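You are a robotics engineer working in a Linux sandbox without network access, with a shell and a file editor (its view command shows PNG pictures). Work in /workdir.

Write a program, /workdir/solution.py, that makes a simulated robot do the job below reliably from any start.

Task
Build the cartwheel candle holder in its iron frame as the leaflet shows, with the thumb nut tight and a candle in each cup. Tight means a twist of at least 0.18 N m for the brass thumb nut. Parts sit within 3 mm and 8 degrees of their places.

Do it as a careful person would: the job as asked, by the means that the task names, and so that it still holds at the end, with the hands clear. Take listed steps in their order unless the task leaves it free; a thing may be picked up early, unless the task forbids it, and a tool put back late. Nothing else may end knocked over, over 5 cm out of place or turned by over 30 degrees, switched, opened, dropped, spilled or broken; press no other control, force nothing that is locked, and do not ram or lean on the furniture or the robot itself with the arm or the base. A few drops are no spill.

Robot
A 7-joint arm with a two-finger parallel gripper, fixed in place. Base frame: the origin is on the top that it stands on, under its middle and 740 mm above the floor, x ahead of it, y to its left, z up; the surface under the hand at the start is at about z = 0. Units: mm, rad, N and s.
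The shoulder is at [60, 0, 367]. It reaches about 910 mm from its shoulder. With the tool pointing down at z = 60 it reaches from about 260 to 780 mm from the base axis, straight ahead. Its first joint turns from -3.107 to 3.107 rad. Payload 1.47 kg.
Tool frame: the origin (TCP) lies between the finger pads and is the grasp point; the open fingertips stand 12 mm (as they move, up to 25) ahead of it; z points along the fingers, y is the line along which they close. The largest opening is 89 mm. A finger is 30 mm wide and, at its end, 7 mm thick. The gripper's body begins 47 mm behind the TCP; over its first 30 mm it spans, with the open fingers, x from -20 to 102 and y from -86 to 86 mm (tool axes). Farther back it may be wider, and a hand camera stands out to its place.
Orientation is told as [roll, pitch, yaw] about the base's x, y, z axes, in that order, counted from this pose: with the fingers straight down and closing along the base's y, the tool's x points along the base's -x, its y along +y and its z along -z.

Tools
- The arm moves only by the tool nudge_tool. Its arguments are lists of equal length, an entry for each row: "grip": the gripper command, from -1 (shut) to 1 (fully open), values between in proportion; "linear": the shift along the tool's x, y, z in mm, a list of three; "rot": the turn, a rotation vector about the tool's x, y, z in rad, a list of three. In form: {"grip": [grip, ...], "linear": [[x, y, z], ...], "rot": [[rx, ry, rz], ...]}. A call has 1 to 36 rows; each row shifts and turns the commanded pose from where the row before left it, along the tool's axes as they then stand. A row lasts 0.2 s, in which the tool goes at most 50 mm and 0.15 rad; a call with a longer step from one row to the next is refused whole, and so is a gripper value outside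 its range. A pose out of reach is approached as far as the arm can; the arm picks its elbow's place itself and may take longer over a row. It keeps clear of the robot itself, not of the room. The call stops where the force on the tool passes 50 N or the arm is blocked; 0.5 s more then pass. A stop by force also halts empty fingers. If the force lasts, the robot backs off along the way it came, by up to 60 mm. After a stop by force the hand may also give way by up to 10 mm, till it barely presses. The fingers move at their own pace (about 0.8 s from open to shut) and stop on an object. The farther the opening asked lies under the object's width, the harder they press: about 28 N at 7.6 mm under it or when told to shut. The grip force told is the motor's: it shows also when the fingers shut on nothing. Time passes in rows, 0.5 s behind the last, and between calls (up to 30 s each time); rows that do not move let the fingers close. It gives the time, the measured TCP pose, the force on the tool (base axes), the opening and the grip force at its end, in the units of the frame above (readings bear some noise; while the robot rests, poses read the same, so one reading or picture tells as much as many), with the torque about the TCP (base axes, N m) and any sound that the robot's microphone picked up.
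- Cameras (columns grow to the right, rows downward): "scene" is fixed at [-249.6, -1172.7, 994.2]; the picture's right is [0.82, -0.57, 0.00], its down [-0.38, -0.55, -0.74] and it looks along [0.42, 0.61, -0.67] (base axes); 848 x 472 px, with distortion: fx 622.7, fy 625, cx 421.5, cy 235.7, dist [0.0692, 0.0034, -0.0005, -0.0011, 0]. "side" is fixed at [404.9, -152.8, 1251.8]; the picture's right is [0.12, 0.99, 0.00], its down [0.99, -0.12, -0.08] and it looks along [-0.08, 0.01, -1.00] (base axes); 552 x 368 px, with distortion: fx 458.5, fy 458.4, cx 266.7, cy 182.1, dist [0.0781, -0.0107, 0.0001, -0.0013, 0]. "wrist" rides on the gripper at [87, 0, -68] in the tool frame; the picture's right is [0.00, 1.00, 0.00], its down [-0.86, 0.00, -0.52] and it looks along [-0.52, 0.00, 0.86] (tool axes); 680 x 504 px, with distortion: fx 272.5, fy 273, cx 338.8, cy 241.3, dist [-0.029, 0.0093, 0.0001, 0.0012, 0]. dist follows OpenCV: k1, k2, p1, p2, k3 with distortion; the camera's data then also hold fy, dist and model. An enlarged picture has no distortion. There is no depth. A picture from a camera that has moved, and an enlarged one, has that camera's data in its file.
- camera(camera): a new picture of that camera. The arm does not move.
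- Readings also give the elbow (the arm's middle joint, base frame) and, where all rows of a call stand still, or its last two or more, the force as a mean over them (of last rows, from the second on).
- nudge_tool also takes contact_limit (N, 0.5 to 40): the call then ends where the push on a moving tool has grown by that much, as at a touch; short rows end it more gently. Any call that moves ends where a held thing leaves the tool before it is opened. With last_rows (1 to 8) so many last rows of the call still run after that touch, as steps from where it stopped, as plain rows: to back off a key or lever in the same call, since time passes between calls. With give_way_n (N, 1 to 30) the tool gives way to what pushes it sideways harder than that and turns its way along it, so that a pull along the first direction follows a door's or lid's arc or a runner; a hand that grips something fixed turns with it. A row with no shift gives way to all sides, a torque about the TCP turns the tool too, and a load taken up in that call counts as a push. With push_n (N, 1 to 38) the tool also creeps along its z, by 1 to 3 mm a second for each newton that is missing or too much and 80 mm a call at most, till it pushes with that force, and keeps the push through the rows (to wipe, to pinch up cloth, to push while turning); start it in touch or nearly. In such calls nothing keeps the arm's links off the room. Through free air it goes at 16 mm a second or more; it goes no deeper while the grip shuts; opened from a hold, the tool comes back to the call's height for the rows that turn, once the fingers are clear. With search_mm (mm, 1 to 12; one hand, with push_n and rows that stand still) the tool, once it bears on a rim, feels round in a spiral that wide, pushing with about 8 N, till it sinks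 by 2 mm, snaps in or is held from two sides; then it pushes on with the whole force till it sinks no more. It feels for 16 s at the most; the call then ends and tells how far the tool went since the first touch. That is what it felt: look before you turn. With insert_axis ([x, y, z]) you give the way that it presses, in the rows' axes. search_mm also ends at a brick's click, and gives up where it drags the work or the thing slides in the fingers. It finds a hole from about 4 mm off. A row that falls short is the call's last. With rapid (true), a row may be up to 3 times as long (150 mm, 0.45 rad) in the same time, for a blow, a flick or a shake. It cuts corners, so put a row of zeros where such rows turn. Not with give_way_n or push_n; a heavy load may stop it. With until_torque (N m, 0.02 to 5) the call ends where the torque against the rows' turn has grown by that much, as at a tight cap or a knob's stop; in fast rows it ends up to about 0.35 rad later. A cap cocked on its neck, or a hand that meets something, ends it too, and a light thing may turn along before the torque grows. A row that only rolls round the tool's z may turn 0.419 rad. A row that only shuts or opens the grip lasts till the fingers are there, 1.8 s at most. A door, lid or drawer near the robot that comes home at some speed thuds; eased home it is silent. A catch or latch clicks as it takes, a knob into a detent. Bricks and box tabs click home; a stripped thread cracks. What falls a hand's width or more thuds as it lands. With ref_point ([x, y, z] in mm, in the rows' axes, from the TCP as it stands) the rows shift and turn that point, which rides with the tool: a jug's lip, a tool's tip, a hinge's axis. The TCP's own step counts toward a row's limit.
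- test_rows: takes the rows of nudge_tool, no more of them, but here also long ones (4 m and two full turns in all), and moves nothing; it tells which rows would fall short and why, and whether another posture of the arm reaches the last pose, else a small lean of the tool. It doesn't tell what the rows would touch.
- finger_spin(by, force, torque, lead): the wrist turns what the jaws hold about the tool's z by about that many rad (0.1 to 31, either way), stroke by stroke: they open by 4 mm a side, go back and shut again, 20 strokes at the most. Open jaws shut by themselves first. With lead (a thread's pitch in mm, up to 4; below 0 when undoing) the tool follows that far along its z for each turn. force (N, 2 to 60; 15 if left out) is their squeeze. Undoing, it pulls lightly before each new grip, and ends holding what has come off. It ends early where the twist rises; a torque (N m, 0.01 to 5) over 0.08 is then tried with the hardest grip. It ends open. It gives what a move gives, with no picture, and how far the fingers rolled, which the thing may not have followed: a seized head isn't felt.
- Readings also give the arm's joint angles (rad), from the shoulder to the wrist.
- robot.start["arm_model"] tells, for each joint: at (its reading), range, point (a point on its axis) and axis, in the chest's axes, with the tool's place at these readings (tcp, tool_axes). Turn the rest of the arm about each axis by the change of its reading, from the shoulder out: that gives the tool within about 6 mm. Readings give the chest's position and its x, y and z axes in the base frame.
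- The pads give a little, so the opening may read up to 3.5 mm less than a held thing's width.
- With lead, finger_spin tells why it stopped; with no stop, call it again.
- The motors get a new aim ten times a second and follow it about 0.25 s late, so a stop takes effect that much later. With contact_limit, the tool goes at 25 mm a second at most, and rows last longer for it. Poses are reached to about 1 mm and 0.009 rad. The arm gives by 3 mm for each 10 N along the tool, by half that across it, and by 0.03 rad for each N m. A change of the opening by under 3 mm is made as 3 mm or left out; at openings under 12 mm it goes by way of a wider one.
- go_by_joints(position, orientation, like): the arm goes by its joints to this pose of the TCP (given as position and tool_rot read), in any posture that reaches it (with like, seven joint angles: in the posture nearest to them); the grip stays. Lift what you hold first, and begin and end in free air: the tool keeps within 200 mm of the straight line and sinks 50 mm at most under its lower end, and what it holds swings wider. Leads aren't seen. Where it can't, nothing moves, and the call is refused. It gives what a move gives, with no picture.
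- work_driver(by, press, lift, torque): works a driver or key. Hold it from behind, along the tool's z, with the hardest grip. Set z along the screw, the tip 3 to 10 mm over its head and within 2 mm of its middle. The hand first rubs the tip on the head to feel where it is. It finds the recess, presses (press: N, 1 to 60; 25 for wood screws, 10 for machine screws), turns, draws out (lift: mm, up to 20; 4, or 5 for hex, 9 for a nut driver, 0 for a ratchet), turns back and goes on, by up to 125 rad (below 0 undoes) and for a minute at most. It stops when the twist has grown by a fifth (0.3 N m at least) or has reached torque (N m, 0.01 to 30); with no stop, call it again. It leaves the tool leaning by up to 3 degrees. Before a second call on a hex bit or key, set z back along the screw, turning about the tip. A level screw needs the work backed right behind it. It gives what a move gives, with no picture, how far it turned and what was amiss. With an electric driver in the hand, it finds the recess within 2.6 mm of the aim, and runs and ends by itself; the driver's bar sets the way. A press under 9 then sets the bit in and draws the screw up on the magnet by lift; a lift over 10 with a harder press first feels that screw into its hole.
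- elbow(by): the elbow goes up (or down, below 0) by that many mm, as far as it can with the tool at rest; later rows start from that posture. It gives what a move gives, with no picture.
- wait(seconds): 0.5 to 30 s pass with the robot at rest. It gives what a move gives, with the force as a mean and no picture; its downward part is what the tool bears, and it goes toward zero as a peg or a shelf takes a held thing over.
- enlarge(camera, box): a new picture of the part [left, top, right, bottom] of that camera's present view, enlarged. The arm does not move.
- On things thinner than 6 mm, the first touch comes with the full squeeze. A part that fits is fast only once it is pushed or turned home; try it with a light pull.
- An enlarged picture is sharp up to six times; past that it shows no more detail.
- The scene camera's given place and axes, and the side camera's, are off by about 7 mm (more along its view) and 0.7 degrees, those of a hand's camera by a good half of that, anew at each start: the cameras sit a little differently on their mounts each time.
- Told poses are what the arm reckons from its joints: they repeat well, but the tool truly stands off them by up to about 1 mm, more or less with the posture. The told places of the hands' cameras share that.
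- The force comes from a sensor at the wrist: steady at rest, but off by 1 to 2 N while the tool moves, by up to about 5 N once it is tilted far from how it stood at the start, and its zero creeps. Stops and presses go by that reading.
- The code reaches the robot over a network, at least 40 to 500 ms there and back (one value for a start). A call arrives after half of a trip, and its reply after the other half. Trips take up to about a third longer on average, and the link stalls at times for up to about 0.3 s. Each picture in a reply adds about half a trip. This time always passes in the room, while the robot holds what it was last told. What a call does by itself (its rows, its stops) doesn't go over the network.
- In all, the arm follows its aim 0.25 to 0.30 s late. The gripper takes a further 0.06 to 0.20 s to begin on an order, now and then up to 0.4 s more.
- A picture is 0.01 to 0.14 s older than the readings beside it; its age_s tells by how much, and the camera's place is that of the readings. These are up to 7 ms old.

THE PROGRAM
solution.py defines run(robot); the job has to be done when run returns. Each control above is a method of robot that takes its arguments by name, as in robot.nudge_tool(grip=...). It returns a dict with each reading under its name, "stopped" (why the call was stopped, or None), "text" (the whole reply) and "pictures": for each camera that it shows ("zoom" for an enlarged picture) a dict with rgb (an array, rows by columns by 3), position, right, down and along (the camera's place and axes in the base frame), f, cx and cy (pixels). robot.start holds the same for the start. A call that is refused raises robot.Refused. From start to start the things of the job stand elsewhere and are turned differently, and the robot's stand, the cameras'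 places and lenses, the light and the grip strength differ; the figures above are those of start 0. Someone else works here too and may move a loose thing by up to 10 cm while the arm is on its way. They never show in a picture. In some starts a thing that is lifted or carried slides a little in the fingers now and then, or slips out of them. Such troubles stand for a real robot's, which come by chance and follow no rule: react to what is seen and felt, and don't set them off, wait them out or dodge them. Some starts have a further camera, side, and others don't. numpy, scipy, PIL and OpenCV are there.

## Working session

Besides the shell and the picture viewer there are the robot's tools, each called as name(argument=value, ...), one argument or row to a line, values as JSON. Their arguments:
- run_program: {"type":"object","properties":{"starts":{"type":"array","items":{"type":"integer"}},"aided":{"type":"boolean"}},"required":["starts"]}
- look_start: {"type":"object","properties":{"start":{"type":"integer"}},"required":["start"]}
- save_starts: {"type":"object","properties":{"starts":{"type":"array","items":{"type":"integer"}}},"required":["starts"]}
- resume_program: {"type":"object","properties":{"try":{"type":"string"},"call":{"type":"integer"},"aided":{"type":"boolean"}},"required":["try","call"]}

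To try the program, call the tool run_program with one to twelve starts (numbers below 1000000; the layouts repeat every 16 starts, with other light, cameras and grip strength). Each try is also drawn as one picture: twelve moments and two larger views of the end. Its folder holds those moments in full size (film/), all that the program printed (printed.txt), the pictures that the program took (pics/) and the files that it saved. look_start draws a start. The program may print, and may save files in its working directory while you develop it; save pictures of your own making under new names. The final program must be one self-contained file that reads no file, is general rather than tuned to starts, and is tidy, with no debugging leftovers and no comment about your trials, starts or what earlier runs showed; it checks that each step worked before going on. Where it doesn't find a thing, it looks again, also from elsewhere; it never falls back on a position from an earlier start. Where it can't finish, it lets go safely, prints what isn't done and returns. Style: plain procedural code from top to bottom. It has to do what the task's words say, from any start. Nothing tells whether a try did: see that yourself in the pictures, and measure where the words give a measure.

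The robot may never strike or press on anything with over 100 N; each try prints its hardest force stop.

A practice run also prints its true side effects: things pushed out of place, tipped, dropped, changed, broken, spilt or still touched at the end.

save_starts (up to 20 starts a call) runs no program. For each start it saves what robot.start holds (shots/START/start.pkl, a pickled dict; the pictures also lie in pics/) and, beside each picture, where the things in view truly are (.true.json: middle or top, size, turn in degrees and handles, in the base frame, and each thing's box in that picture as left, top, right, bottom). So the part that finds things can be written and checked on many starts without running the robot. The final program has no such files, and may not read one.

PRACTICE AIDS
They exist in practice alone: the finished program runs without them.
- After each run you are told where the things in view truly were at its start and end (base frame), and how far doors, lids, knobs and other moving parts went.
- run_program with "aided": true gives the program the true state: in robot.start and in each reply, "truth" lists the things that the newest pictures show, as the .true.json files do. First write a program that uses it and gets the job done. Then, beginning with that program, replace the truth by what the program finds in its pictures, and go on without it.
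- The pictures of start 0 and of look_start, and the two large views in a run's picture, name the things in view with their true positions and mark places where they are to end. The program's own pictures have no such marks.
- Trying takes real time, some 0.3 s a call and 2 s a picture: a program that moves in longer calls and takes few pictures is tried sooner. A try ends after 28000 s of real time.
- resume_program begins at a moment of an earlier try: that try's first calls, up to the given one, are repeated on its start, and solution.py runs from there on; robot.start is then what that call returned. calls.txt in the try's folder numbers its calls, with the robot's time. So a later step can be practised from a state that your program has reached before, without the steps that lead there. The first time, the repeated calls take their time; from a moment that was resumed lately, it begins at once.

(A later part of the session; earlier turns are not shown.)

```bash
cd /workdir && cat dev/src/e_plan.py
```

```text
# ---------------------------------------------------------------- planning free ways

def map_obstacles(ignored=None):
    """Collects points on everything that the arm has to avoid."""
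    clouds = [apply(thing.pose, thing.shape.cloud) for thing in S.things if thing is not ignored]
    S.cloud = np.vstack(clouds)
    S.tree = cKDTree(S.cloud)
    tall = [points[points[:, 2] > 60][::3] for points in clouds]
    S.mast, S.tall = tall[0][radius_of(tall[0]) > 70], np.vstack([tall[0][:0], *tall[1:]])


def lowest(T, gap):
    """The height of the hand's lowest corner."""
    boxes = hand_boxes(gap) + np.repeat([[0] * 6, [-3, 3] * 3], [4, 12], 0)
    return T[2, 3] + np.minimum(boxes[:, ::2] @ np.diag(T[2, :3]), boxes[:, 1::2] @ np.diag(T[2, :3])).sum(1).min()


def room(T, gap, load=None):
    """How far (mm, up to 30) the hand and its load, given as points, stay from the table and the obstacles."""
    boxes = hand_boxes(gap)
    middles, halves = (boxes[:, 1::2] + boxes[:, ::2]) / 2, (boxes[:, 1::2] - boxes[:, ::2]) / 2
    halves[4:] += 3
    points = apply(inverse(T), S.cloud)
    points = points[(np.abs(points - [25, 0, -135]) < [115, 115, 190]).all(1)]
    points = np.ascontiguousarray(points.T, np.float32)
    free = min((np.abs(points - middle[:, None]) - half[:, None]).max(0).min(initial=30) for middle, half in zip(middles, halves))
    free = min(free, lowest(T, gap))
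    if load is not None:
        load = apply(T, load)
        free = min(free, S.tree.query(load, distance_upper_bound=33)[0].min() - 2.5, load[:, 2].min())
    return free


def arm_room(q, points):
    T, joints, _ = forward(q)
    spine = np.vstack([np.linspace(a, b, 7) for a, b in zip(joints[[1, 3, 5]], [*joints[[3, 5]], apply(T, -230 * Z)])])
    return distance.cdist(spine, points).min(initial=1e3) - 70


def reach(T):
    """A posture for the tool pose in which the arm is clear of everything, or None."""
    for swing in (0, 0.7, -0.7, 1.4, -1.4):
        q = posture(T, swing=swing)
        if q is not None and min(arm_room(q, S.mast), arm_room(q, S.tall)) > 0:
            return q
        if q is None and radius_of(T[:, 3]) > 450:
            return None
    return None


def way_up(T, q, height, gap, load):
    """The corners of a way from T up to the height, if need be after a step aside; None if there is none."""
    for side in [(0, 0), *arc(35, n=8), *arc(80, n=8)] if height > T[2, 3] else []:
        corner = shift(*side) @ T
        top = shift(z=height - T[2, 3]) @ corner
        if room(top, gap, load) > 12 and posture(top, q) is not None:
            if all(room(P, gap, load) > 0.5 for P in between(T, corner, 15, 1) + between(corner, top, 20, 1)):
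                return [corner, top]
    return None if height > T[2, 3] else [T]


def to_polar(T):
    """A pose as its azimuth round the shoulder, its radius, its height, its lean (two values) and its turn."""
    azimuth = azimuth_of(T[:, 3])
    local = turn(-azimuth * Z) @ T
    lean = np.cross(local[:3, 2], Z)
    lean = unit(lean) * np.arccos(np.clip(-local[2, 2], -1, 1))
    return np.array([azimuth, radius_of(T[:, 3]), T[2, 3], *lean[:2], heading(turn(-lean) @ local)])


def from_polar(polar):
    azimuth, radius, z, *lean, spin = polar
    return flat(*S.shoulder[:2], z, azimuth) @ shift(radius) @ turn([*lean, 0]) @ turn((spin + PI) * Z) @ DOWN


def high_pose(azimuth, spin=0.0):
    return from_polar([azimuth, 450, 500, 0, 0, spin])


def sweep(first, last):
    """Poses from one polar pose to another, close enough for a row each."""
    steps = norm((last - first) / [36 / max(first[1], last[1]), 36, 36, 0.13, 0.13, 0.13])
    return [from_polar(polar) for polar in np.linspace(first, last, 2 + int(steps))[1:]]


def is_free(poses, q, gap, load, margin):
    """Whether the arm, starting in the posture q, can follow the poses with this much room. It avoids its mast itself."""
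    if any(room(T, gap, load) < margin for T in poses[::-1]):
        return False
    for T in poses:
        q = posture(T, q)
        if q is None or arm_room(q, S.tall) < -5:
            return False
    return True


def route(goal, q, gap, load):
    """The lowest free way from the present pose to the goal with the posture q, as poses; None if there is none."""
    direct = between(S.aim, goal, 15, 0.14)
    if len(direct) < 9 and is_free(direct, S.joints, gap, load, min(8, room(S.aim, gap, load) - 1, room(goal, gap, load) - 1)):
        return [goal]
    for height in (0, 85, 100, 120, 145, 190, 250, 320, 400):
        out = way_up(S.aim, S.joints, height, gap, load)
        back = out and way_up(goal, q, height, gap, load)
        if not back:
            continue
        first, last = to_polar(out[-1]), to_polar(back[-1])
        last[5] += 2 * PI * np.rint((first[5] - last[5] + S.joints[6] - q[6]) / (2 * PI))
        for mix in [(0.5, 0.5, 0.5), *product((0, 1), repeat=3)][:-1]:
            for least in (0, 330):
                via = first + (last - first) * np.repeat(mix, [1, 4, 1])
                via[1] = max(via[1], least)
                poses = sweep(first, via) + sweep(via, last)
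                if is_free(poses, S.joints, gap, load, 12):
                    return out + out[-1:] + poses + back[::-1] + [goal]
    return None


def load_points():
    """Points on the held part, in the tool frame; None if the hand is empty."""
    return S.load and apply(S.held, S.load.shape.cloud[::1 + len(S.load.shape.cloud) // 700])


def way_to(goal):
    map_obstacles(S.load)
    q = reach(goal)
    return q is not None and route(goal, q, max(S.gap, S.opening), load_points())


def travel(goal):
    """Brings the tool to the goal, round whatever is in the way."""
    way = way_to(goal)
    if not way:
        raise Trouble("there is no free way")
    stopped = follow([P for A, B in zip([S.aim] + way, way) for P in between(A, B, 20 if S.load else 40, 0.14)] + [goal])
    debug_travel(goal, reach(goal), way, stopped)  #dbg
    if stopped:
        raise Trouble(f"the arm was stopped on its way: {stopped}")
    if not arrived(goal, 3):
        move(goal)
    if not arrived(goal, 4.5):
        S.aim = S.tool
        raise Trouble("the arm did not get where it should")


def gets_to(goal):
    try:
        travel(goal)
    except Trouble:
        return False
    return True


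def rise(most):
    """Takes the hand straight up, by as much of this as there is room for."""
    map_obstacles(S.load)
    poses = [shift(z=up) @ S.aim for up in np.linspace(0, max(0, most), 2 + int(max(0, most) / 10))]
    rooms = np.minimum([room(T, S.gap, load_points()) for T in poses], 10)
    blocked = np.flatnonzero(np.diff(rooms) < -3)
    move(poses[blocked[0] if len(blocked) else -1], 10 if most < 60 else 30)


def is_twisted():
    return abs(S.joints[2]) > 1.25 or abs(S.joints[4]) > 1.8


def unwind():
    """Lifts the hand well above everything and gives the arm its usual posture."""
    azimuth = np.clip(azimuth_of(S.aim[:, 3]), -1, 1)
    if not any(gets_to(high_pose(azimuth, spin)) for spin in (0, 1.5, -1.5, PI)):
        rise(480 - S.aim[2, 3])
    if S.tool[2, 3] > 330:
        straighten(azimuth)


# ---------------------------------------------------------------- choosing grips and seats

# For each kind of part: its width between the fingers, how low on it they may reach and how far they may lean, how deep
# it sits in its seat, the tilts at which it may be put down, and the belts (height, width) by which it can be turned over.
PARTS = dict(rim=Record(width=29, low=14.5, lean=0.7, depth=22, tilts=[0], belts=[]),
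             hub=Record(width=56, low=8, lean=1.2, depth=51, tilts=[0, PI / 2], belts=[(13, 56)]),
             spoke=Record(width=15, low=-5.5, lean=0.6, depth=15, tilts=[0], belts=[]),
             washer=Record(width=22, low=4.5, lean=0.5, depth=25, tilts=[0, 1.2, 1.4], belts=[(1.5, 56)]),
             nut=Record(width=28, low=3.5, lean=0.8, depth=12, tilts=[0, 0.87, PI / 2], belts=[(12, 28)]),
             cup=Record(width=28, low=18, lean=1.2, depth=12, tilts=[0, 0.68, 2], belts=[(15.6, 48), (5, 8)]),
             candle=Record(width=22, low=52, lean=1.2, depth=20, tilts=[0, PI / 2], belts=[(50, 22)]))
RIM_HOLDS = 0, -0.14, 0.14, -0.28, 0.28, -PI / 6, PI / 6       # angles at which no finger's edge falls into a notch
TIGHT = 0.18                                # N m that the nut has to take
HOVER = 7                                   # mm between a part and its seat before it goes in


def make_seats():
    """The seats, each with its pose on the thing that bears it and its height over the table."""
    def seats(kind, supports, *poses):
        return [Record(kind=kind, support=support, offset=pose, height=support.height + pose[2, 3], part=None)
                for support in supports for pose in poses]
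    frame = [Record(part=things_of("frame")[0], height=0)]
    rims = seats("rim", frame, *[turn(k * 2 * PI / 3 * Z) @ shift(0.4, 0, 13) for k in range(3)])
    cups = seats("cup", rims, shift(126, 0, 14))
    S.seats = (rims + seats("hub", frame, flat(0, 0, 13, PI / 6))
               + seats("spoke", rims, *[turn(angle * Z) @ shift(70, 0, 19) for angle in (-PI / 6, PI / 6)])
               + seats("washer", frame, shift(z=39)) + seats("nut", frame, shift(z=52))
               + cups + seats("candle", cups, shift(z=16)))


def seat_pose(seat):
    return seat.support.part.pose @ seat.offset


def ranked(options, price):
    """Yields the options by their cost, with their price added; a price of None rules an option out."""
    queue = sorted((option.cost + S.whim * S.dice.random(), n, False) for n, option in enumerate(options))
    while queue:
        cost, n, priced = heapq.heappop(queue)
        extra = None if priced else price(options[n])
        if priced:
            options[n].cost = cost
            yield options[n]
        elif extra is not None:
            heapq.heappush(queue, (cost + extra, n, True))


def effort(T, width, play, way):
    """What it costs to grip or let go at the tool pose T, with this play for the fingers and this way out; None if it fails."""
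    above = shift(*way) @ T
    if out_of_reach(T) or room(T, width + play) < 0.5 or room(T, width) < 0.5 or room(above, width + play) < 0.5:
        return None
    low = reach(T)
    q = None if low is None else reach(above)
    if q is None or np.abs(q - low).max() > 0.8:
        return None
    elbow = 0.7 * abs(q[2]) + 1.5 * ramp(low[3], 1.0, 0.68) + 0.3 * ramp(q[3], 2.9, 3.1) + 8 * ramp(stretch(above), 215, 185)
    wrist = 0.1 * abs(q[6]) + ramp(abs(q[6]), 2.3, 2.95)
    return elbow + wrist + 2 * ramp(room(shift(*4 * unit(way)) @ T, width + play), 5, 0)


def holds(part):
    """The poses on the part, each with its cost and width, at which the fingers may pinch it."""
    sizes, found = PARTS[part.kind], []
    toppled = part.tumbled and part.pose[2, 2] < 0.95
    if toppled and part.kind == "nut":
        found += [(8, shift(z=11) @ turn(side * X), 22) for side in (-PI / 2, PI / 2)]
    else:
        found += [(2 * abs(lean), shift(z=sizes.low + 10 * np.cos(lean) + 15.5 * abs(np.sin(lean))) @ turn(lean * Y), sizes.width)
                  for lean in np.arange(-sizes.lean, sizes.lean + 0.01, 0.1)]
    return found + [(1 + 2 * rank + 2 * abs(lean), shift(z=height) @ turn(lean * Y), width)
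                    for rank, (height, width) in enumerate(sizes.belts) for lean in np.linspace(-3, 3, 31) if toppled]


def grips(part):
    """The ways to grip the part: the tool's pose and its way out, the width, the open fingers' play and how it is then held.

    A far spoke may be taken askew: the fingers turn it as they close. A lean that takes the camera low spoils its view."""
    options = []
    turns = [(abs(x) / 2, turn(a * Z) @ shift(x), 0)
             for a in np.linspace(0, PI, 3 if part.kind == "hub" else 12, endpoint=False) for x in (0, -8, 8)]
    places = dict(rim=[(3 * abs(a), turn(a * Z) @ flat(125.5, 0, 0, PI / 2), 0) for a in RIM_HOLDS],
                  spoke=[(abs(x) / 25 + 5 * abs(skew), shift(x), skew)
                         for x in (0, -14, 14, -26, 26) for skew in (0, -0.4, 0.4, -0.8, 0.8)])
    for (cost, place, skew), flip, (extra, hold, width) in product(places.get(part.kind, turns), (0, PI), holds(part)):
        gripped = part.pose @ place @ turn(skew * Z) @ inverse(place)
        T = gripped @ place @ turn(flip * Z) @ hold @ DOWN @ shift(z=10 - fingertip(width))
        up, slant = max(0, 1.5 - lowest(T, width)), np.arccos(np.clip(-T[2, 2], -1, 1))
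        if slant < (1.1 if part.tumbled else 0.9) and up < 12 and up * np.cos(slant) < 7.5:
            T, awkward = shift(z=up) @ T, cost + extra + 2 * slant + 8 * abs(T[2, 1]) + 4 * max(0, -T[2, 0])
            options += [Record(cost=awkward + tight + oblique, tool=T, way=way, width=width, play=play + 45 * abs(skew),
                               held=inverse(T) @ gripped)
                        for tight, play in ((0, 18), (1, 9)) for oblique, way in [(0, Z), (2, -T[:3, 2])][:1 + (slant > 0.25)]]
    return options


def choose_seat(part, held, width):
    """The best free seat for the part, held like this, with the turn that it is given there; None if none will do."""
    sizes, period = PARTS[part.kind], S.kinds[part.kind].period or PI / 12
    if width != sizes.width or held[2, 2] > -0.6 or part.kind == "nut" and (held[2, 2] > -0.99 or abs(held[0, 3]) > 4):
        return None
    options = [Record(cost=radius_of(seat_pose(seat)[:, 3]) / 1000, seat=seat, spin=turn(angle * Z))
               for seat in S.seats if seat.kind == part.kind and seat.part is None and seat.support.part
               for angle in np.arange(0, 2 * PI - 0.01, period)]

    def price(option):
        return effort(seat_pose(option.seat) @ option.spin @ inverse(held), width, 8, (sizes.depth + HOVER) * Z)
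    return next(ranked(options, price), None)


def on_table(part, pose, held, width):
    """The part in this attitude over the origin, as low as it and the hand can go, and how far it would then fall."""
    pose = shift(*-apply(pose, part.shape.middle)[:2], -apply(pose, part.shape.cloud)[:, 2].min()) @ pose
    drop = max(0, *[1.5 - lowest(pose @ inverse(held), width + play) for play in (0, 18)])
    return shift(z=drop) @ pose, drop


def choose_rest(part, held, width):
    """The most upright pose in which the part, held like this, can be let go on the table, and its cost; or None."""
    along = inverse(held)[:3, 2]
    for rank, tilt in enumerate(PARTS[part.kind].tilts):
        pose, drop = on_table(part, turn(tilt * Y) @ turn(-np.arctan2(along[1], along[0]) * Z), held, width)
        if drop < 8 and abs((pose @ inverse(held))[2, 1]) < 0.4:
            return Record(cost=7 + 3 * rank + drop / 4, pose=pose)
    return None


def choose_spot(part, held, width):
    """A pose on the bare table, within easy reach, in which the held part can be put down; None if there is none."""
    rest, spots = choose_rest(part, held, width), S.bare[S.tree.query(level(S.bare, 10))[0] > 65]
    pose = rest.pose if rest else on_table(part, DOWN @ held, held, width)[0]
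    costs = np.abs(radius_of(spots) - 450) / 50 + norm(spots - S.tool[:2, 3]) / 200
    options = [Record(cost=costs[n], pose=flat(*spots[n], 0, yaw) @ pose)
               for n in np.argsort(costs)[:400:8] for yaw in np.arange(0, 2 * PI, PI / 6)]

    def price(option):
        clearance = S.tree.query(apply(option.pose, part.shape.cloud[::20]))[0].min()
        placing = effort(option.pose @ inverse(held), width, 18, 45 * Z) if clearance > 25 else None
        return placing and placing + 3 * ramp(clearance, 70, 25)
    best = islice(ranked(options, price), 0, 60, 5)
    return next((option for option in best if way_to(shift(z=25) @ option.pose @ inverse(held))), None)


def choose_grip(part, loyalty=0.0):
    """The best grip, if possible one that serves to seat the part. Loyalty favours the turn that the hand has now."""
    map_obstacles(part)
    options, sequels = grips(part), {}
    for option in options:
        option.cost += loyalty * norm(rotvec(inverse(S.aim) @ option.tool))

    def price(option):
        picking = effort(option.tool, option.width, option.play, 45 * option.way)
        if picking is None:
            return None
        key = (inverse(option.held)[slice(0, 3) if S.kinds[part.kind].period else 2].round(1) + 0.0).tobytes(), option.width
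        if key not in sequels:
            sequels[key] = choose_seat(part, option.held, option.width) or choose_rest(part, option.held, option.width)
        return sequels[key] and picking + sequels[key].cost
    return next(ranked(options, price), None)


def choose_slide(frame):
    """A short slide of the frame over bare table that gets the cups' seats away from the robot's plate; None if none is needed."""
    points = np.vstack([apply(thing.pose, thing.shape.cloud) for thing in S.things if thing is not frame and thing.seat is None])
    neighbours, middle = points[points[:, 2] < 65, :2], frame.pose[:2, 3]

    def gain(step):
        if step.any() and (norm(middle + step - S.frame_home) > 32 or norm(neighbours - middle - step).min() < 152):
            return -np.inf
        seats = apply(shift(*step) @ frame.pose, level(arc(126, n=3), 85))
        return min(48, distance.cdist(seats, things_of("stand")[0].shape.cloud).min()) - 0.1 * norm(step)
    best = max((step for length in (10, 15, 20, 25, 30) for step in arc(length, n=24)), key=gain)
    return shift(*best) if gain(best) > gain(0 * best) + 8 else None


def choose_part(name):
    """A loose part of this kind that the hand can get at, or else another loose part that is in the way of one; or None."""
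    parts = sorted(loose(name), key=lambda part: (not part.tumbled, -radius_of(centre_of(part))))
    first = S.failures // 3 % len(parts)
    for part in parts[first:] + parts[:first]:
        if choose_grip(part):
            return part
    for part, other in product(parts, [other for kind in PARTS for other in loose(kind)]):
        if 0 < norm(centre_of(other) - centre_of(part)) < 200:
            forget(other)
            helps = choose_grip(part)
            S.things.append(other)
            if helps and choose_grip(other):
                return other
    return None
```

```bash
cd /workdir && sed -n 1,340p dev/src/f_work.py
```

```text
# ---------------------------------------------------------------- looking round

def look_from(tool, point, margin):
    """A picture of the point and what is around it from this tool pose, or None if the hand cannot get there."""
    if is_twisted():
        unwind()
    return photograph(point, margin) if gets_to(tool) else None


def look_from_above(point, reach, yaws, slant=0.0):
    """A list with a picture of the point from the first of these sides that the hand can get to."""
    for yaw in yaws:
        view = look_from(pose_to_see(point, reach, yaw, slant), point, 0.55 * reach)
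        if view:
            return [view]
    return []


def look_from_two_sides(point):
    sides = azimuth_of(point) + np.array([[1.2, 2, 0.4], [-1.2, -2, -0.4]])
    return [view for yaws in sides for view in look_from_above(point, 480, yaws, 0.1)]


def look_around(point, radius):
    """Three close pictures of the point, from sides that lie well apart and from which little hides it."""
    marks = np.vstack([level(point[:2] + arc(min(radius, 30), n=8), z) for z in (12, 25, 45)])
    options, views = [], []
    for slant, yaw in product((-0.35, 0.1, 0.45, 0.75), np.arange(0, 2 * PI, PI / 6)):
        T = pose_to_see(point, 240 + radius, yaw, slant)
        eye, cramped = (T @ S.mount)[:3, 3], ramp(radius_of(wrist_of(T)), 300, 180)
        hidden = np.any([behind(thing.shape, thing.pose, eye, marks) for thing in S.things], 0).mean()
        options.append(Record(tool=T, side=unit(eye - point), apart=0.7, cost=2 * hidden + cramped + 0.3 * abs(slant - 0.3)))
    while options and len(views) < 3:
        options.sort(key=lambda option: option.apart - option.cost - 0.08 * norm(rotvec(inverse(S.aim) @ option.tool)))
        best = options.pop()
        view = look_from(best.tool, point, radius + 50)
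        if view:
            views.append(view)
            for option in options:
                option.apart = min(option.apart, norm(option.side - best.side))
    return views


def survey(offset=0.0):
    """Pictures of the whole table, taken from well above everything."""
    views = []
    for azimuth in np.radians(np.arange(-85, 126, 30)) + offset:
        views += look_from_above(apply(flat(*S.shoulder[:2], 0, azimuth), 490 * X), 590, [azimuth + PI / 2, azimuth + 1])
    return views


def look_at_frame():
    middle = things_of("frame")[0].pose[:3, 3] + 20 * Z
    sides = azimuth_of(middle) + np.array([2.2, 0.8, -0.8, -2.2])
    return [view for yaw in sides for view in look_from_above(middle, 340, [yaw, yaw + 0.3, yaw - 0.3], 0.2)]


def calibrate(frame, views):
    """The frame, seen from several sides, tells how the camera sits on the hand. Returns the share of its edges seen."""
    close = look_at_frame()
    fit(frame, close, [6, 6, 0, 0, 0, 0.03], mount_spread=[4, 4, 6, 0.007, 0.007, 0.007])
    fit(frame, close, [2, 2, 0, 0, 0, 0.01], mount_spread=[2, 2, 4, 0.005, 0.005, 0.005])
    return fit(frame, close + views, [1, 1, 0, 0, 0, 0.005], mount_spread=[2, 2, 2, 0.005, 0.005, 0.005])


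def map_table(views):
    """Notes where the table is, keeping well away from its edges."""
    map_obstacles()
    cells = grid(S.shoulder, 640, 10)
    table = plan_view(views, [likeness("table", view.tones).astype(np.float32) for view in views], cells, 0)
    table[S.tree.query(np.dstack([cells, 10 + 0 * table]))[0] < 25] = 1
    S.bare = cells[cv2.blur(table, (15, 15)) > 0.9]


def learn_table():
    """Finds everything on the table, if need be in further rounds of pictures from other places."""
    move(shift(z=max(0, 450 - S.aim[2, 3])) @ S.aim)
    straighten(0)
    for offset in (0, 0.25, -0.2):
        views = survey(offset)
        if missing("frame"):
            read_white(views)
            find("frame", views, S.shoulder, 880)
            if missing("frame"):
                continue
            frame, leaflet = things_of("frame")[0], find_leaflet(views)
            S.things.append(leaflet)
            share = calibrate(frame, views)
            debug_say("calibrated", share)  #dbg
            if share < 0.35:
                forget(frame)
                forget(leaflet)
                continue
            fit(leaflet, views, [6, 6, 0, 0, 0, 0.02])
            S.frame_home = frame.pose[:2, 3]
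        for name in S.kinds:
            find(name, views, S.shoulder, 880)
        if not any(missing(name) for name in S.kinds):
            break
    if missing("frame"):
        raise Trouble("the iron frame is not to be seen")
    map_table(views)
    debug_things(views)  #dbg


def lose(thing, place):
    forget(thing)
    S.last_seen[thing.kind] = place


def review(views):
    """Brings the loose things in these views up to date. What has left its place is looked for nearby."""
    for name in list(S.kinds)[1:]:
        for thing in loose(name):
            steep = [view for view in views if steepness(thing, view) > 0.6]
            seen = any(visible_share(thing, view) > 0.8 for view in steep)
            if seen and refit(thing, steep, 2.5) < (0.3 if thing.tumbled else 0.9 * least_score(name)):
                debug_say("gone", thing.kind, centre_of(thing), thing.score)  #dbg
                lose(thing, centre_of(thing))
                if not thing.tumbled:
                    find(name, views, S.last_seen[name], 180)


def examine(name, spot):
    """Looks closely, from three sides, at what may be a thing of this kind. Adds it, however it lies, if it is one."""
    views = look_around(spot, S.kinds[name].shape.radius)
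    if len(views) < 2:
        return
    thing = make_out(name, views, spot)
    debug_say("examined", name, centre_of(thing), "axis", thing.pose[:3, 2], thing.score, thing.share)  #dbg
    if thing.score > 0.4 and thing.share > 0.4:
        S.things.append(thing)
        debug_fit("examined", thing, views)  #dbg
        for seat in S.seats:
            if seat.kind == name != "nut" and seat.part is None and sits_in(thing, seat):
                take_seat(thing, seat)


def search(name):
    """Looks for missing things of a kind: round where one was seen last, then all over the table."""
    spot = S.last_seen.get(name, S.shoulder) * [1, 1, 0]
    for near in (True, False) if name in S.last_seen else (False,):
        views = look_from_two_sides(spot) if near else survey(S.dice.uniform(-0.25, 0.25))
        if not views:
            continue
        review(views)
        masks = [blind(view, make_thing(name, None)) for view in views]
        for pose in candidates(name, views, masks, *((spot, 330) if near else (S.shoulder, 880)))[:3]:
            if missing(name):
                examine(name, apply(pose, S.kinds[name].shape.middle))
        if not missing(name):
            return


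# ---------------------------------------------------------------- picking up

def outline_of(thing):
    return apply(thing.pose, thing.shape.cloud[::20])


def hover_over(part, height, loyalty):
    """Brings the open hand over the part and returns the grip that it is set for."""
    grip = choose_grip(part, loyalty)
    if grip is None:
        raise Trouble(f"the hand cannot get at the {part.kind}")
    debug_say("grip", part.kind, centre_of(part), "cost", grip.cost, "play", grip.play, to_polar(grip.tool)[3:])  #dbg
    S.opening = min(88.8, grip.width + grip.play)
    poses = [shift(*out * grip.way) @ grip.tool for out in np.linspace(height, 45, 4)]
    travel(next((T for T in poses if room(T, S.opening) > 0.5 and reach(T) is not None), poses[-1]))
    return grip


def pick(part):
    """Looks at the part twice on the way down, grips it and lifts it clear. Returns False if the stud holds it back."""
    hover_over(part, 105, 0)
    views = [photograph(centre_of(part), 170)]
    debug_fit("far0", part, views)  #dbg
    review(views)
    if not any(part is thing for thing in S.things):
        raise Trouble(f"the {part.kind} is no longer where it was")
    debug_fit("far", part, views)  #dbg
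    grip, planned = hover_over(part, 45, 1.0), part.pose
    views.append(photograph(outline_of(part), 12))
    refit(part, views[1:], 2)
    if part.seat is None and merit(part) < (0.12 if part.tumbled else 0.3):
        debug_say("near", part.score, part.share)  #dbg
        lose(part, centre_of(part))
        raise Trouble(f"the {part.kind} is no longer where it was")
    if part.kind == "cup" and not part.tumbled:
        forget(part)
        rival = settle("cup", part.pose, views)
        refit(part, views, 1)
        debug_say("rival", rival.score, rival.share, rival.pose[:3, 2], "is", part.score, part.share, part.pose[:3, 2])  #dbg
        if rival.pose[:3, 2] @ part.pose[:3, 2] < 0.95 and merit(rival) > merit(part):
            S.things.append(rival)
            raise Trouble("the cup lies otherwise than it seemed")
        S.things.append(part)
        refit(part, views[1:], 1)
    debug_fit("near", part, views[1:])  #dbg
    tool = part.pose @ inverse(planned) @ grip.tool
    move(shift(*40 * grip.way) @ tool)
    if move(tool, 5, contact_limit=7) and S.tool[2, 3] > tool[2, 3] + 2:
        raise Trouble(f"the hand met something on its way down to the {part.kind}")
    if part.seat:
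        part.seat.part, part.seat = None, None
    held = inverse(S.tool) @ tool @ grip.held
    held[1, 3] = grip.held[1, 3]
    set_opening(max(0, grip.width - 10))
    debug_say("gap", S.gap, "off", (S.tool - tool)[:3, 3], "share", part.share)  #dbg
    if not -4.5 < S.gap - grip.width < 3:
        lose(part, centre_of(part))
        raise Trouble(f"the fingers did not close well on the {part.kind}")
    S.load, S.held, S.width = part, held, grip.width
    lift = 30 if part.kind == "candle" else np.clip(part.pose[2, 3] + 15, 20, 55)
    if not move(shift(*lift * grip.way) @ S.aim, 5, contact_limit=12):
        return True
    if part.kind == "nut" and holding() and norm((part.pose - things_of("frame")[0].pose)[:2, 3]) < 4:
        return False
    S.load = None
    lose(part, centre_of(part))
    raise Trouble(f"the {part.kind} did not come up with the hand")


def holding():
    return S.load is not None and S.gap > S.width - 6.5


def look_at_load(views):
    """Finds how the part sits between the fingers."""
    part, tries = S.load, []
    pinch = views[0].tool @ shift(z=fingertip(S.gap) - 10)
    spin = 0.04 if S.kinds[part.kind].period else 0.006
    for spread in ([2, 0.4, 2, 0.006, 0.05, 0.006], [3, 1, 3, 0.015, 0.05, spin], [5, 0.4, 5, 0.006, 0.13, 0.006]):
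        part.pose = views[0].tool @ S.held
        fit(part, views, spread, about=pinch)
        share = fit(part, views, [0.6, 0.3, 0.6, 0.006, 0.015, 0.006], about=pinch)
        tries.append((share - 0.05 * bool(tries), part.pose))
        if share > 0.8:
            break
    share, part.pose = max(tries, key=lambda tried: tried[0])
    debug_held(views, pinch, share)  #dbg
    S.held = inverse(views[0].tool) @ part.pose
    return share


# ---------------------------------------------------------------- putting in

def levelled(pose, z):
    return flat(*pose[:2, 3], z, heading(pose))


def place_frame(pose, before):
    """Sets the frame at this pose, and with it the parts that were seated in it at the pose before."""
    things_of("frame")[0].pose = pose
    for seat in S.seats:
        if seat.part:
            seat.part.pose = pose @ levelled(inverse(before) @ seat.part.pose, seat.height)


def locate_frame(views, doubt=1.5):
    """Finds the frame's exact place anew and returns the share of its edges that are seen."""
    frame = things_of("frame")[0]
    place_frame(levelled(frame.pose, 0), frame.pose)
    before, riders = frame.pose, [thing for thing in S.things if thing.seat and thing.kind in ("rim", "hub")]
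    poses = [rider.pose for rider in riders]
    share = fit(frame, views, [doubt, doubt, 0.6, 0.002, 0.002, doubt / 250], riders=riders)
    for rider, pose in zip(riders, poses):
        rider.pose = pose
    place_frame(frame.pose, before)
    debug_say("frame", share, (frame.pose - before)[:3, 3], 1000 * rotvec(frame.pose @ inverse(before)))  #dbg
    return share


def find_frame_again():
    """Looks at the frame from above and tries all places round the one where it stood."""
    frame, tries = things_of("frame")[0], []
    before = frame.pose
    views = look_from_two_sides(before[:3, 3])
    for cell in sorted(grid(before[:2, 3], 105, 35).reshape(-1, 2), key=lambda cell: norm(cell - before[:2, 3])):
        place_frame(flat(*cell, 0, heading(before)), frame.pose)
        tries.append(([locate_frame(views, doubt) for doubt in (15, 5, 1.5)][-1], frame.pose))
        if tries[-1][0] > 0.55:
            break
    share, pose = max(tries, key=lambda tried: tried[0])
    place_frame(pose if share > 0.4 else before, frame.pose)
    S.frame_astray = False


def make_room():
    """Where the robot's plate is in the way, takes the frame by its bare stud and slides it off a little."""
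    frame = things_of("frame")[0]
    slide = choose_slide(frame)
    if slide is None:
        return
    map_obstacles()
    options = [Record(cost=0, tool=flat(*frame.pose[:2, 3], 45 + fingertip(8), yaw) @ DOWN)
               for yaw in np.arange(0, 2 * PI, PI / 6)]
    grip = next(ranked(options, lambda option: effort(option.tool, 8, 22, 45 * Z)), None)
    debug_say("slide", slide[:2, 3], grip and grip.cost)  #dbg
    S.opening = 30
    if grip is None or not gets_to(shift(z=45) @ grip.tool):
        return
    if not move(grip.tool, 5, contact_limit=7):
        set_opening(0)
        before = S.tool
        move(shift(z=5) @ S.aim, 2)         # takes most of its weight
        move(slide @ S.aim, 3, contact_limit=20)
        move(shift(z=-5) @ S.aim, 2)
        debug_say("slid", (S.tool - before)[:3, 3], S.gap, S.force)  #dbg
        place_frame(shift(*(S.tool - before)[:2, 3]) @ frame.pose, frame.pose)
    S.width = S.gap
    let_go(18, 65)
    find_frame_again()


def place_in(seat, pose):
    """The pose that a part has in this seat, turned as near to the given pose as the seat allows."""
    place, period = levelled(seat_pose(seat), seat.height), S.kinds[seat.kind].period
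    angle = heading(inverse(place) @ pose)
    return place @ turn((angle - (wrap(angle, period) if period else 0)) * Z)


def aim_at(seat):
    """Looks at the held part and its seat, and returns the tool pose that has it seated."""
    part = S.load
    part.pose = S.tool @ S.held
    goal = Record(shape=part.shape, pose=seat_pose(seat))
    views = [photograph(centre_of(part), 400)]
    if part.kind != "rim":
        views.append(photograph(np.vstack([outline_of(part), outline_of(goal)]), 10))
    if look_at_load(views[::-1]) < 0.3:
        raise Trouble(f"the {part.kind} is not between the fingers as it was")
    S.frame_astray = locate_frame(views) < 0.35
    if S.frame_astray:
        raise Trouble("the frame is no longer where it was")
    support = seat.support.part
    if support.seat:
        before = support.pose  #dbg
        fit(support, views, [0.5, 0.5, 0.3, 0.003, 0.003, 0.004 * bool(S.kinds[support.kind].period)])
        debug_say("support", (support.pose - before)[:3, 3], 1000 * rotvec(support.pose @ inverse(before)))  #dbg
```

```bash
cd /workdir && sed -n 341,700p dev/src/f_work.py
```

```text
    debug_fit("hover", part, views)  #dbg
    return place_in(seat, part.pose) @ inverse(S.held)


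def push_home(goal):
    """Lowers the held part into its seat. Where it catches, it is tried a little aside and at last felt in."""
    for aside in [(0, 0), *arc(1.0, n=4)]:
        aim = goal @ S.held @ shift(*aside) @ inverse(S.held)
        if any(aside):
            move(shift(z=S.tool[2, 3] + 4 - aim[2, 3]) @ aim)
        move(shift(z=-2) @ aim, 2, contact_limit=4)
        debug_say("down", aside, (S.tool - goal)[:3, 3], S.force)  #dbg
        if S.tool[2, 3] < goal[2, 3] + 3 or not holding():
            break
    else:
        move(shift(z=S.tool[2, 3] + 1 - goal[2, 3]) @ goal)
        follow([S.aim] * 3, push_n=8, search_mm=3, insert_axis=(-S.tool[2, :3]).tolist())
        S.aim = S.tool
        debug_say("felt", (S.tool - goal)[:3, 3], S.force)  #dbg
    if S.tool[2, 3] > goal[2, 3] + 5 or not holding():
        return False
    move(shift(z=-5) @ S.aim, 1.5, contact_limit=8)
    debug_offset(goal)  #dbg
    seated = goal @ S.held
    S.load.pose = S.tool @ S.held
    look_at_load([photograph(outline_of(S.load), 10)])
    debug_say("rest", (S.load.pose - seated)[:3, 3], 1000 * rotvec(S.load.pose @ inverse(seated)))  #dbg
    return (centre_of(S.load) - apply(seated, S.load.shape.middle))[2] < 3.5


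def start_nut(goal):
    """Sets the nut on the stud and turns it till a light pull shows that the thread has caught."""
    debug_state("screw")  #dbg
    for aside in [(0, 0), *arc(1.2, n=4)]:
        move(shift(*aside, 16) @ goal)
        move(shift(*aside, 6) @ goal, 1.5, contact_limit=3)
        debug_say("down", aside, (S.tool - goal)[:3, 3], S.force)  #dbg
        if not holding():
            return False
        roll(1.2)
        if move(shift(z=5) @ S.aim, 1, contact_limit=4):
            return True
    return False


def grip_for_strokes():
    """The tool pose on the held nut from which the wrist has room for a stroke."""
    x, y, _ = (S.tool @ S.held)[:3, 3]
    return flat(x, y, 57 + fingertip(S.gap), heading(S.tool @ DOWN) + S.joints[6] + 1.7) @ DOWN


def grip_anew(start, about):
    """Lets go of the nut, rolls by about this angle to the start of a stroke and grips. Returns the twist read while idle."""
    set_opening(38)
    roll(about - wrap(heading(inverse(start) @ S.aim) + about))
    move(start)
    idle = S.twist
    set_opening(0)
    return idle


def tighten_nut():
    """Turns the nut down in strokes and returns the twist that it took at the end, with the hand at rest."""
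    start, twist = grip_for_strokes(), 0
    for stroke in range(24):
        idle = grip_anew(start, -2)
        if not holding():
            break
        if roll(3.4, until_torque=0.17):
            for _ in range(14):
                roll(0.06)
                twist = max(twist, S.twist - idle)
                debug_say("twist", stroke, S.twist - idle, (S.tool - start)[:3, 3], S.force)  #dbg
                if twist > TIGHT + 0.05:
                    break
        if twist > TIGHT + 0.015:
            break
    return twist


def let_go(play, height):
    """Opens the fingers and draws the hand up."""
    S.load = None
    set_opening(min(88.8, S.width + play))
    move(shift(z=15) @ S.aim, 8)
    move(shift(z=height - 15) @ S.aim, 25)


def sits_in(part, seat):
    """A part that is down in its seat has next to no play sideways, so its height and its tilt tell most."""
    goal = place_in(seat, part.pose)
    off, tilt = centre_of(part) - apply(goal, part.shape.middle), norm(rotvec(inverse(goal) @ part.pose))
    return norm(off[:2]) < 4.5 and abs(off[2]) < 3.5 and tilt < 0.1


def is_seated(part, seat, views):
    """Fits the part to the views and tells whether it is in the seat."""
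    share = fit(part, views, [1.5, 1.5, 1.2, 0.03, 0.03, 0.02 * bool(S.kinds[part.kind].period)])
    goal = place_in(seat, part.pose)  #dbg
    debug_say("seated?", share, presence(part, views), centre_of(part) - apply(goal, part.shape.middle), norm(rotvec(inverse(goal) @ part.pose)))  #dbg
    debug_fit("seated", part, views)  #dbg
    return share > 0.4 and sits_in(part, seat)


def take_seat(part, seat):
    part.seat, seat.part = seat, part
    part.pose = halfway(place_in(seat, part.pose), part.pose)


def put_in(choice):
    """Carries the held part to the chosen seat and puts it in."""
    part, seat = S.load, choice.seat
    lift = shift(z=PARTS[part.kind].depth + HOVER)
    travel(lift @ seat_pose(seat) @ choice.spin @ inverse(S.held))
    for _ in range(4):
        if not holding():
            raise Trouble(f"the {part.kind} slipped out of the fingers")
        goal = aim_at(seat)
        astray = norm((lift @ goal - S.aim)[:3, 3]) + 100 * norm(rotvec(inverse(goal) @ S.aim))
        move(lift @ goal)
        debug_say("astray", astray, "left", (S.tool - lift @ goal)[:3, 3], 1000 * rotvec(S.tool @ inverse(goal)))  #dbg
        if astray > 8:
            continue
        if start_nut(goal) if part.kind == "nut" else push_home(goal):
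            break
        move(lift @ goal, 8)
    else:
        raise Trouble(f"the {part.kind} does not go into its seat")


def leave_in(seat):
    """Tightens the held part if it is the nut, lets go of it and checks that it sits in the seat."""
    part = S.load
    part.pose = place_in(seat, S.tool @ S.held)
    twist = tighten_nut() if part.kind == "nut" else 0
    let_go(9, 65)
    views = [photograph(outline_of(part), 40)]
    locate_frame(views)
    seated = is_seated(part, seat, views)
    if part.kind == "nut":
        print(f"The nut took a twist of {twist:.2f} N m.")
        seated = twist > TIGHT and (seated or part.pose[2, 3] < seat.height + 4)
    if not seated:
        lose(part, centre_of(part))
        raise Trouble(f"the {part.kind} does not sit right")
    take_seat(part, seat)


def put_aside():
    """Puts the held part down on the table, where it can be gripped better. If it may tip, it is looked for anew."""
    part = S.load
    map_obstacles(part)
    spot = choose_spot(part, S.held, S.width)
    if spot is None:
        raise Trouble(f"there is no room to put the {part.kind} down")
    debug_say("aside", part.kind, spot.pose[:3, 3], "axis", spot.pose[:3, 2], "slant", np.arccos(-(spot.pose @ inverse(S.held))[2, 2].clip(-1, 1)))  #dbg
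    travel(shift(z=25) @ spot.pose @ inverse(S.held))
    move(shift(z=-30) @ S.aim, 2, contact_limit=3)
    part.pose = spot.pose
    let_go(18, 65)
    if part.tumbled:
        lose(part, centre_of(part))


def undo_nut():
    """Turns the nut up in strokes till a light pull takes it off the stud."""
    start = grip_for_strokes() @ turn(3.4 * Z)
    for _ in range(24):
        grip_anew(start, 2)
        roll(-3.4)
        if holding() and not move(shift(z=25) @ S.aim, 1.5, contact_limit=5):
            return
    let_go(9, 65)
    raise Trouble("the nut does not come off")


def dig_out(part):
    """Takes the wheel apart again, as far as need be, to get at a part that has fallen between its spokes."""
    spokes = sorted(things_of("spoke"), key=lambda spoke: norm(centre_of(spoke) - centre_of(part)))
    if norm((centre_of(part) - things_of("frame")[0].pose[:3, 3])[:2]) > 140:
        raise Trouble(f"the hand cannot get at the {part.kind}")
    for other in things_of("nut") + things_of("washer") + spokes[:3]:
        if other.seat and not choose_grip(part):
            other.tumbled = False
            if not pick(other):
                undo_nut()
            put_aside()
    pick(part)
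    put_aside()


# ---------------------------------------------------------------- the job

def is_locked(seat):
    """Whether a later part lies on the one in this seat."""
    above = dict(rim="spoke", hub="spoke", spoke="washer", washer="nut").get(seat.kind)
    return any(other.part and (other.kind == above or other.support is seat) for other in S.seats)


def inspect():
    """Looks the wheel over. A seat whose part has left it counts as empty again."""
    views = look_around(things_of("frame")[0].pose[:3, 3] + 40 * Z, 160)
    if len(views) < 2 or locate_frame(views) < 0.35:
        S.frame_astray = len(views) > 1
        return
    for seat in S.seats[::-1]:
        part = seat.part
        if part is None or part.kind == "nut" or is_locked(seat) or max(visible_share(part, view) for view in views) < 0.35:
            continue
        pose, there = part.pose, presence(part, views) > 0.45
        if is_seated(part, seat, views):
            take_seat(part, seat)
            continue
        part.pose, seat.part = pose, None
        lose(part, centre_of(part))
        if there:
            examine(part.kind, centre_of(part))
        if there and missing(part.kind):
            S.things.append(part)
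            seat.part = part
    S.troubled = False


def next_step(name):
    """Brings one part of this kind a step nearer to its seat."""
    fresh = S.load is None
    if S.failures % 4 == 3 or fresh and (S.failures > 1 or is_twisted()):
        unwind()
    if S.frame_astray:
        find_frame_again()
    if fresh and name in ("rim", "washer"):
        make_room()
    if fresh and missing(name):
        search(name)
        if missing(name) and not loose(name):
            S.failures += 3
            raise Trouble(f"a {name} is not to be seen")
    if fresh and loose(name):
        part = choose_part(name)
        if part is None:
            dig_out(loose(name)[0])
        elif not pick(part):
            leave_in(next(seat for seat in S.seats if seat.kind == "nut"))
    if S.load is None:
        return
    map_obstacles(S.load)
    choice = S.load.kind == name and (fresh or S.failures % 2 == 0) and choose_seat(S.load, S.held, S.width)
    if choice:
        put_in(choice)
        leave_in(choice.seat)
    else:
        put_aside()


def recover():
    """Gets the hand clear after a step that did not work."""
    S.troubled = True
    if holding():
        S.load.tumbled = True
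    elif S.load is not None:
        lose(S.load, S.tool[:3, 3])
        S.load = None
    if S.load is None and S.gap > S.opening + 2:
        set_opening(min(88.8, S.gap + 10))
    rise(min(50, 110 - S.aim[2, 3]))


def empty_seats():
    return [seat.kind for seat in S.seats if seat.part is None]


def build():
    """Fills the seats in the leaflet's order. The more often a step fails, the more freely it chooses its ways.

    The wheel is looked over at the end and, if there was trouble, before the washer locks the spokes in."""
    for _ in range(100):
        empty = empty_seats()
        if not empty or S.failures > 14:
            return
        debug_state(empty[0])  #dbg
        S.whim = 0.4 * max(0, S.failures - 1)
        try:
            next_step(empty[0])
        except (Trouble, S.robot.Refused) as trouble:
            print(f"Trying again, because {trouble}.")
            recover()
        left = empty_seats()
        S.failures = 0 if len(left) < len(empty) else S.failures + 1
        doubtful = S.troubled and (S.failures % 5 == 4 or not S.failures and left[:1] == ["washer"])
        if S.load is None and (doubtful or not left):
            inspect()


def stop_safely():
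    """Puts down whatever the hand still holds and takes the hand up."""
    try:
        if holding():
            put_aside()
    except Trouble:
        move(shift(z=-S.aim[2, 3]) @ S.aim, 5, contact_limit=3)
        let_go(18, 65)
    S.load = None
    if S.aim[2, 3] < 250:
        unwind()


def run(robot):
    S.robot, S.dice, S.load, S.last_seen = robot, np.random.default_rng(0), None, {}
    S.whim, S.failures, S.troubled, S.frame_astray = 0, 0, False, False
    note(robot.start)
    S.aim, S.opening = S.tool, 88.8
    read_arm_model()
    read_camera_model()
    read_kit()
    try:
        learn_table()
    except Trouble as trouble:
        print(f"Nothing is built, because {trouble}.")
        return
    make_seats()
    build()
    stop_safely()
    left = empty_seats()
    if left:
        print("Not done:", ", ".join(f"{left.count(name)} x {name}" for name in PARTS if name in left), "still to be fitted.")
    else:
        print("The candle holder is built, with the nut tight and a candle in each cup.")
```

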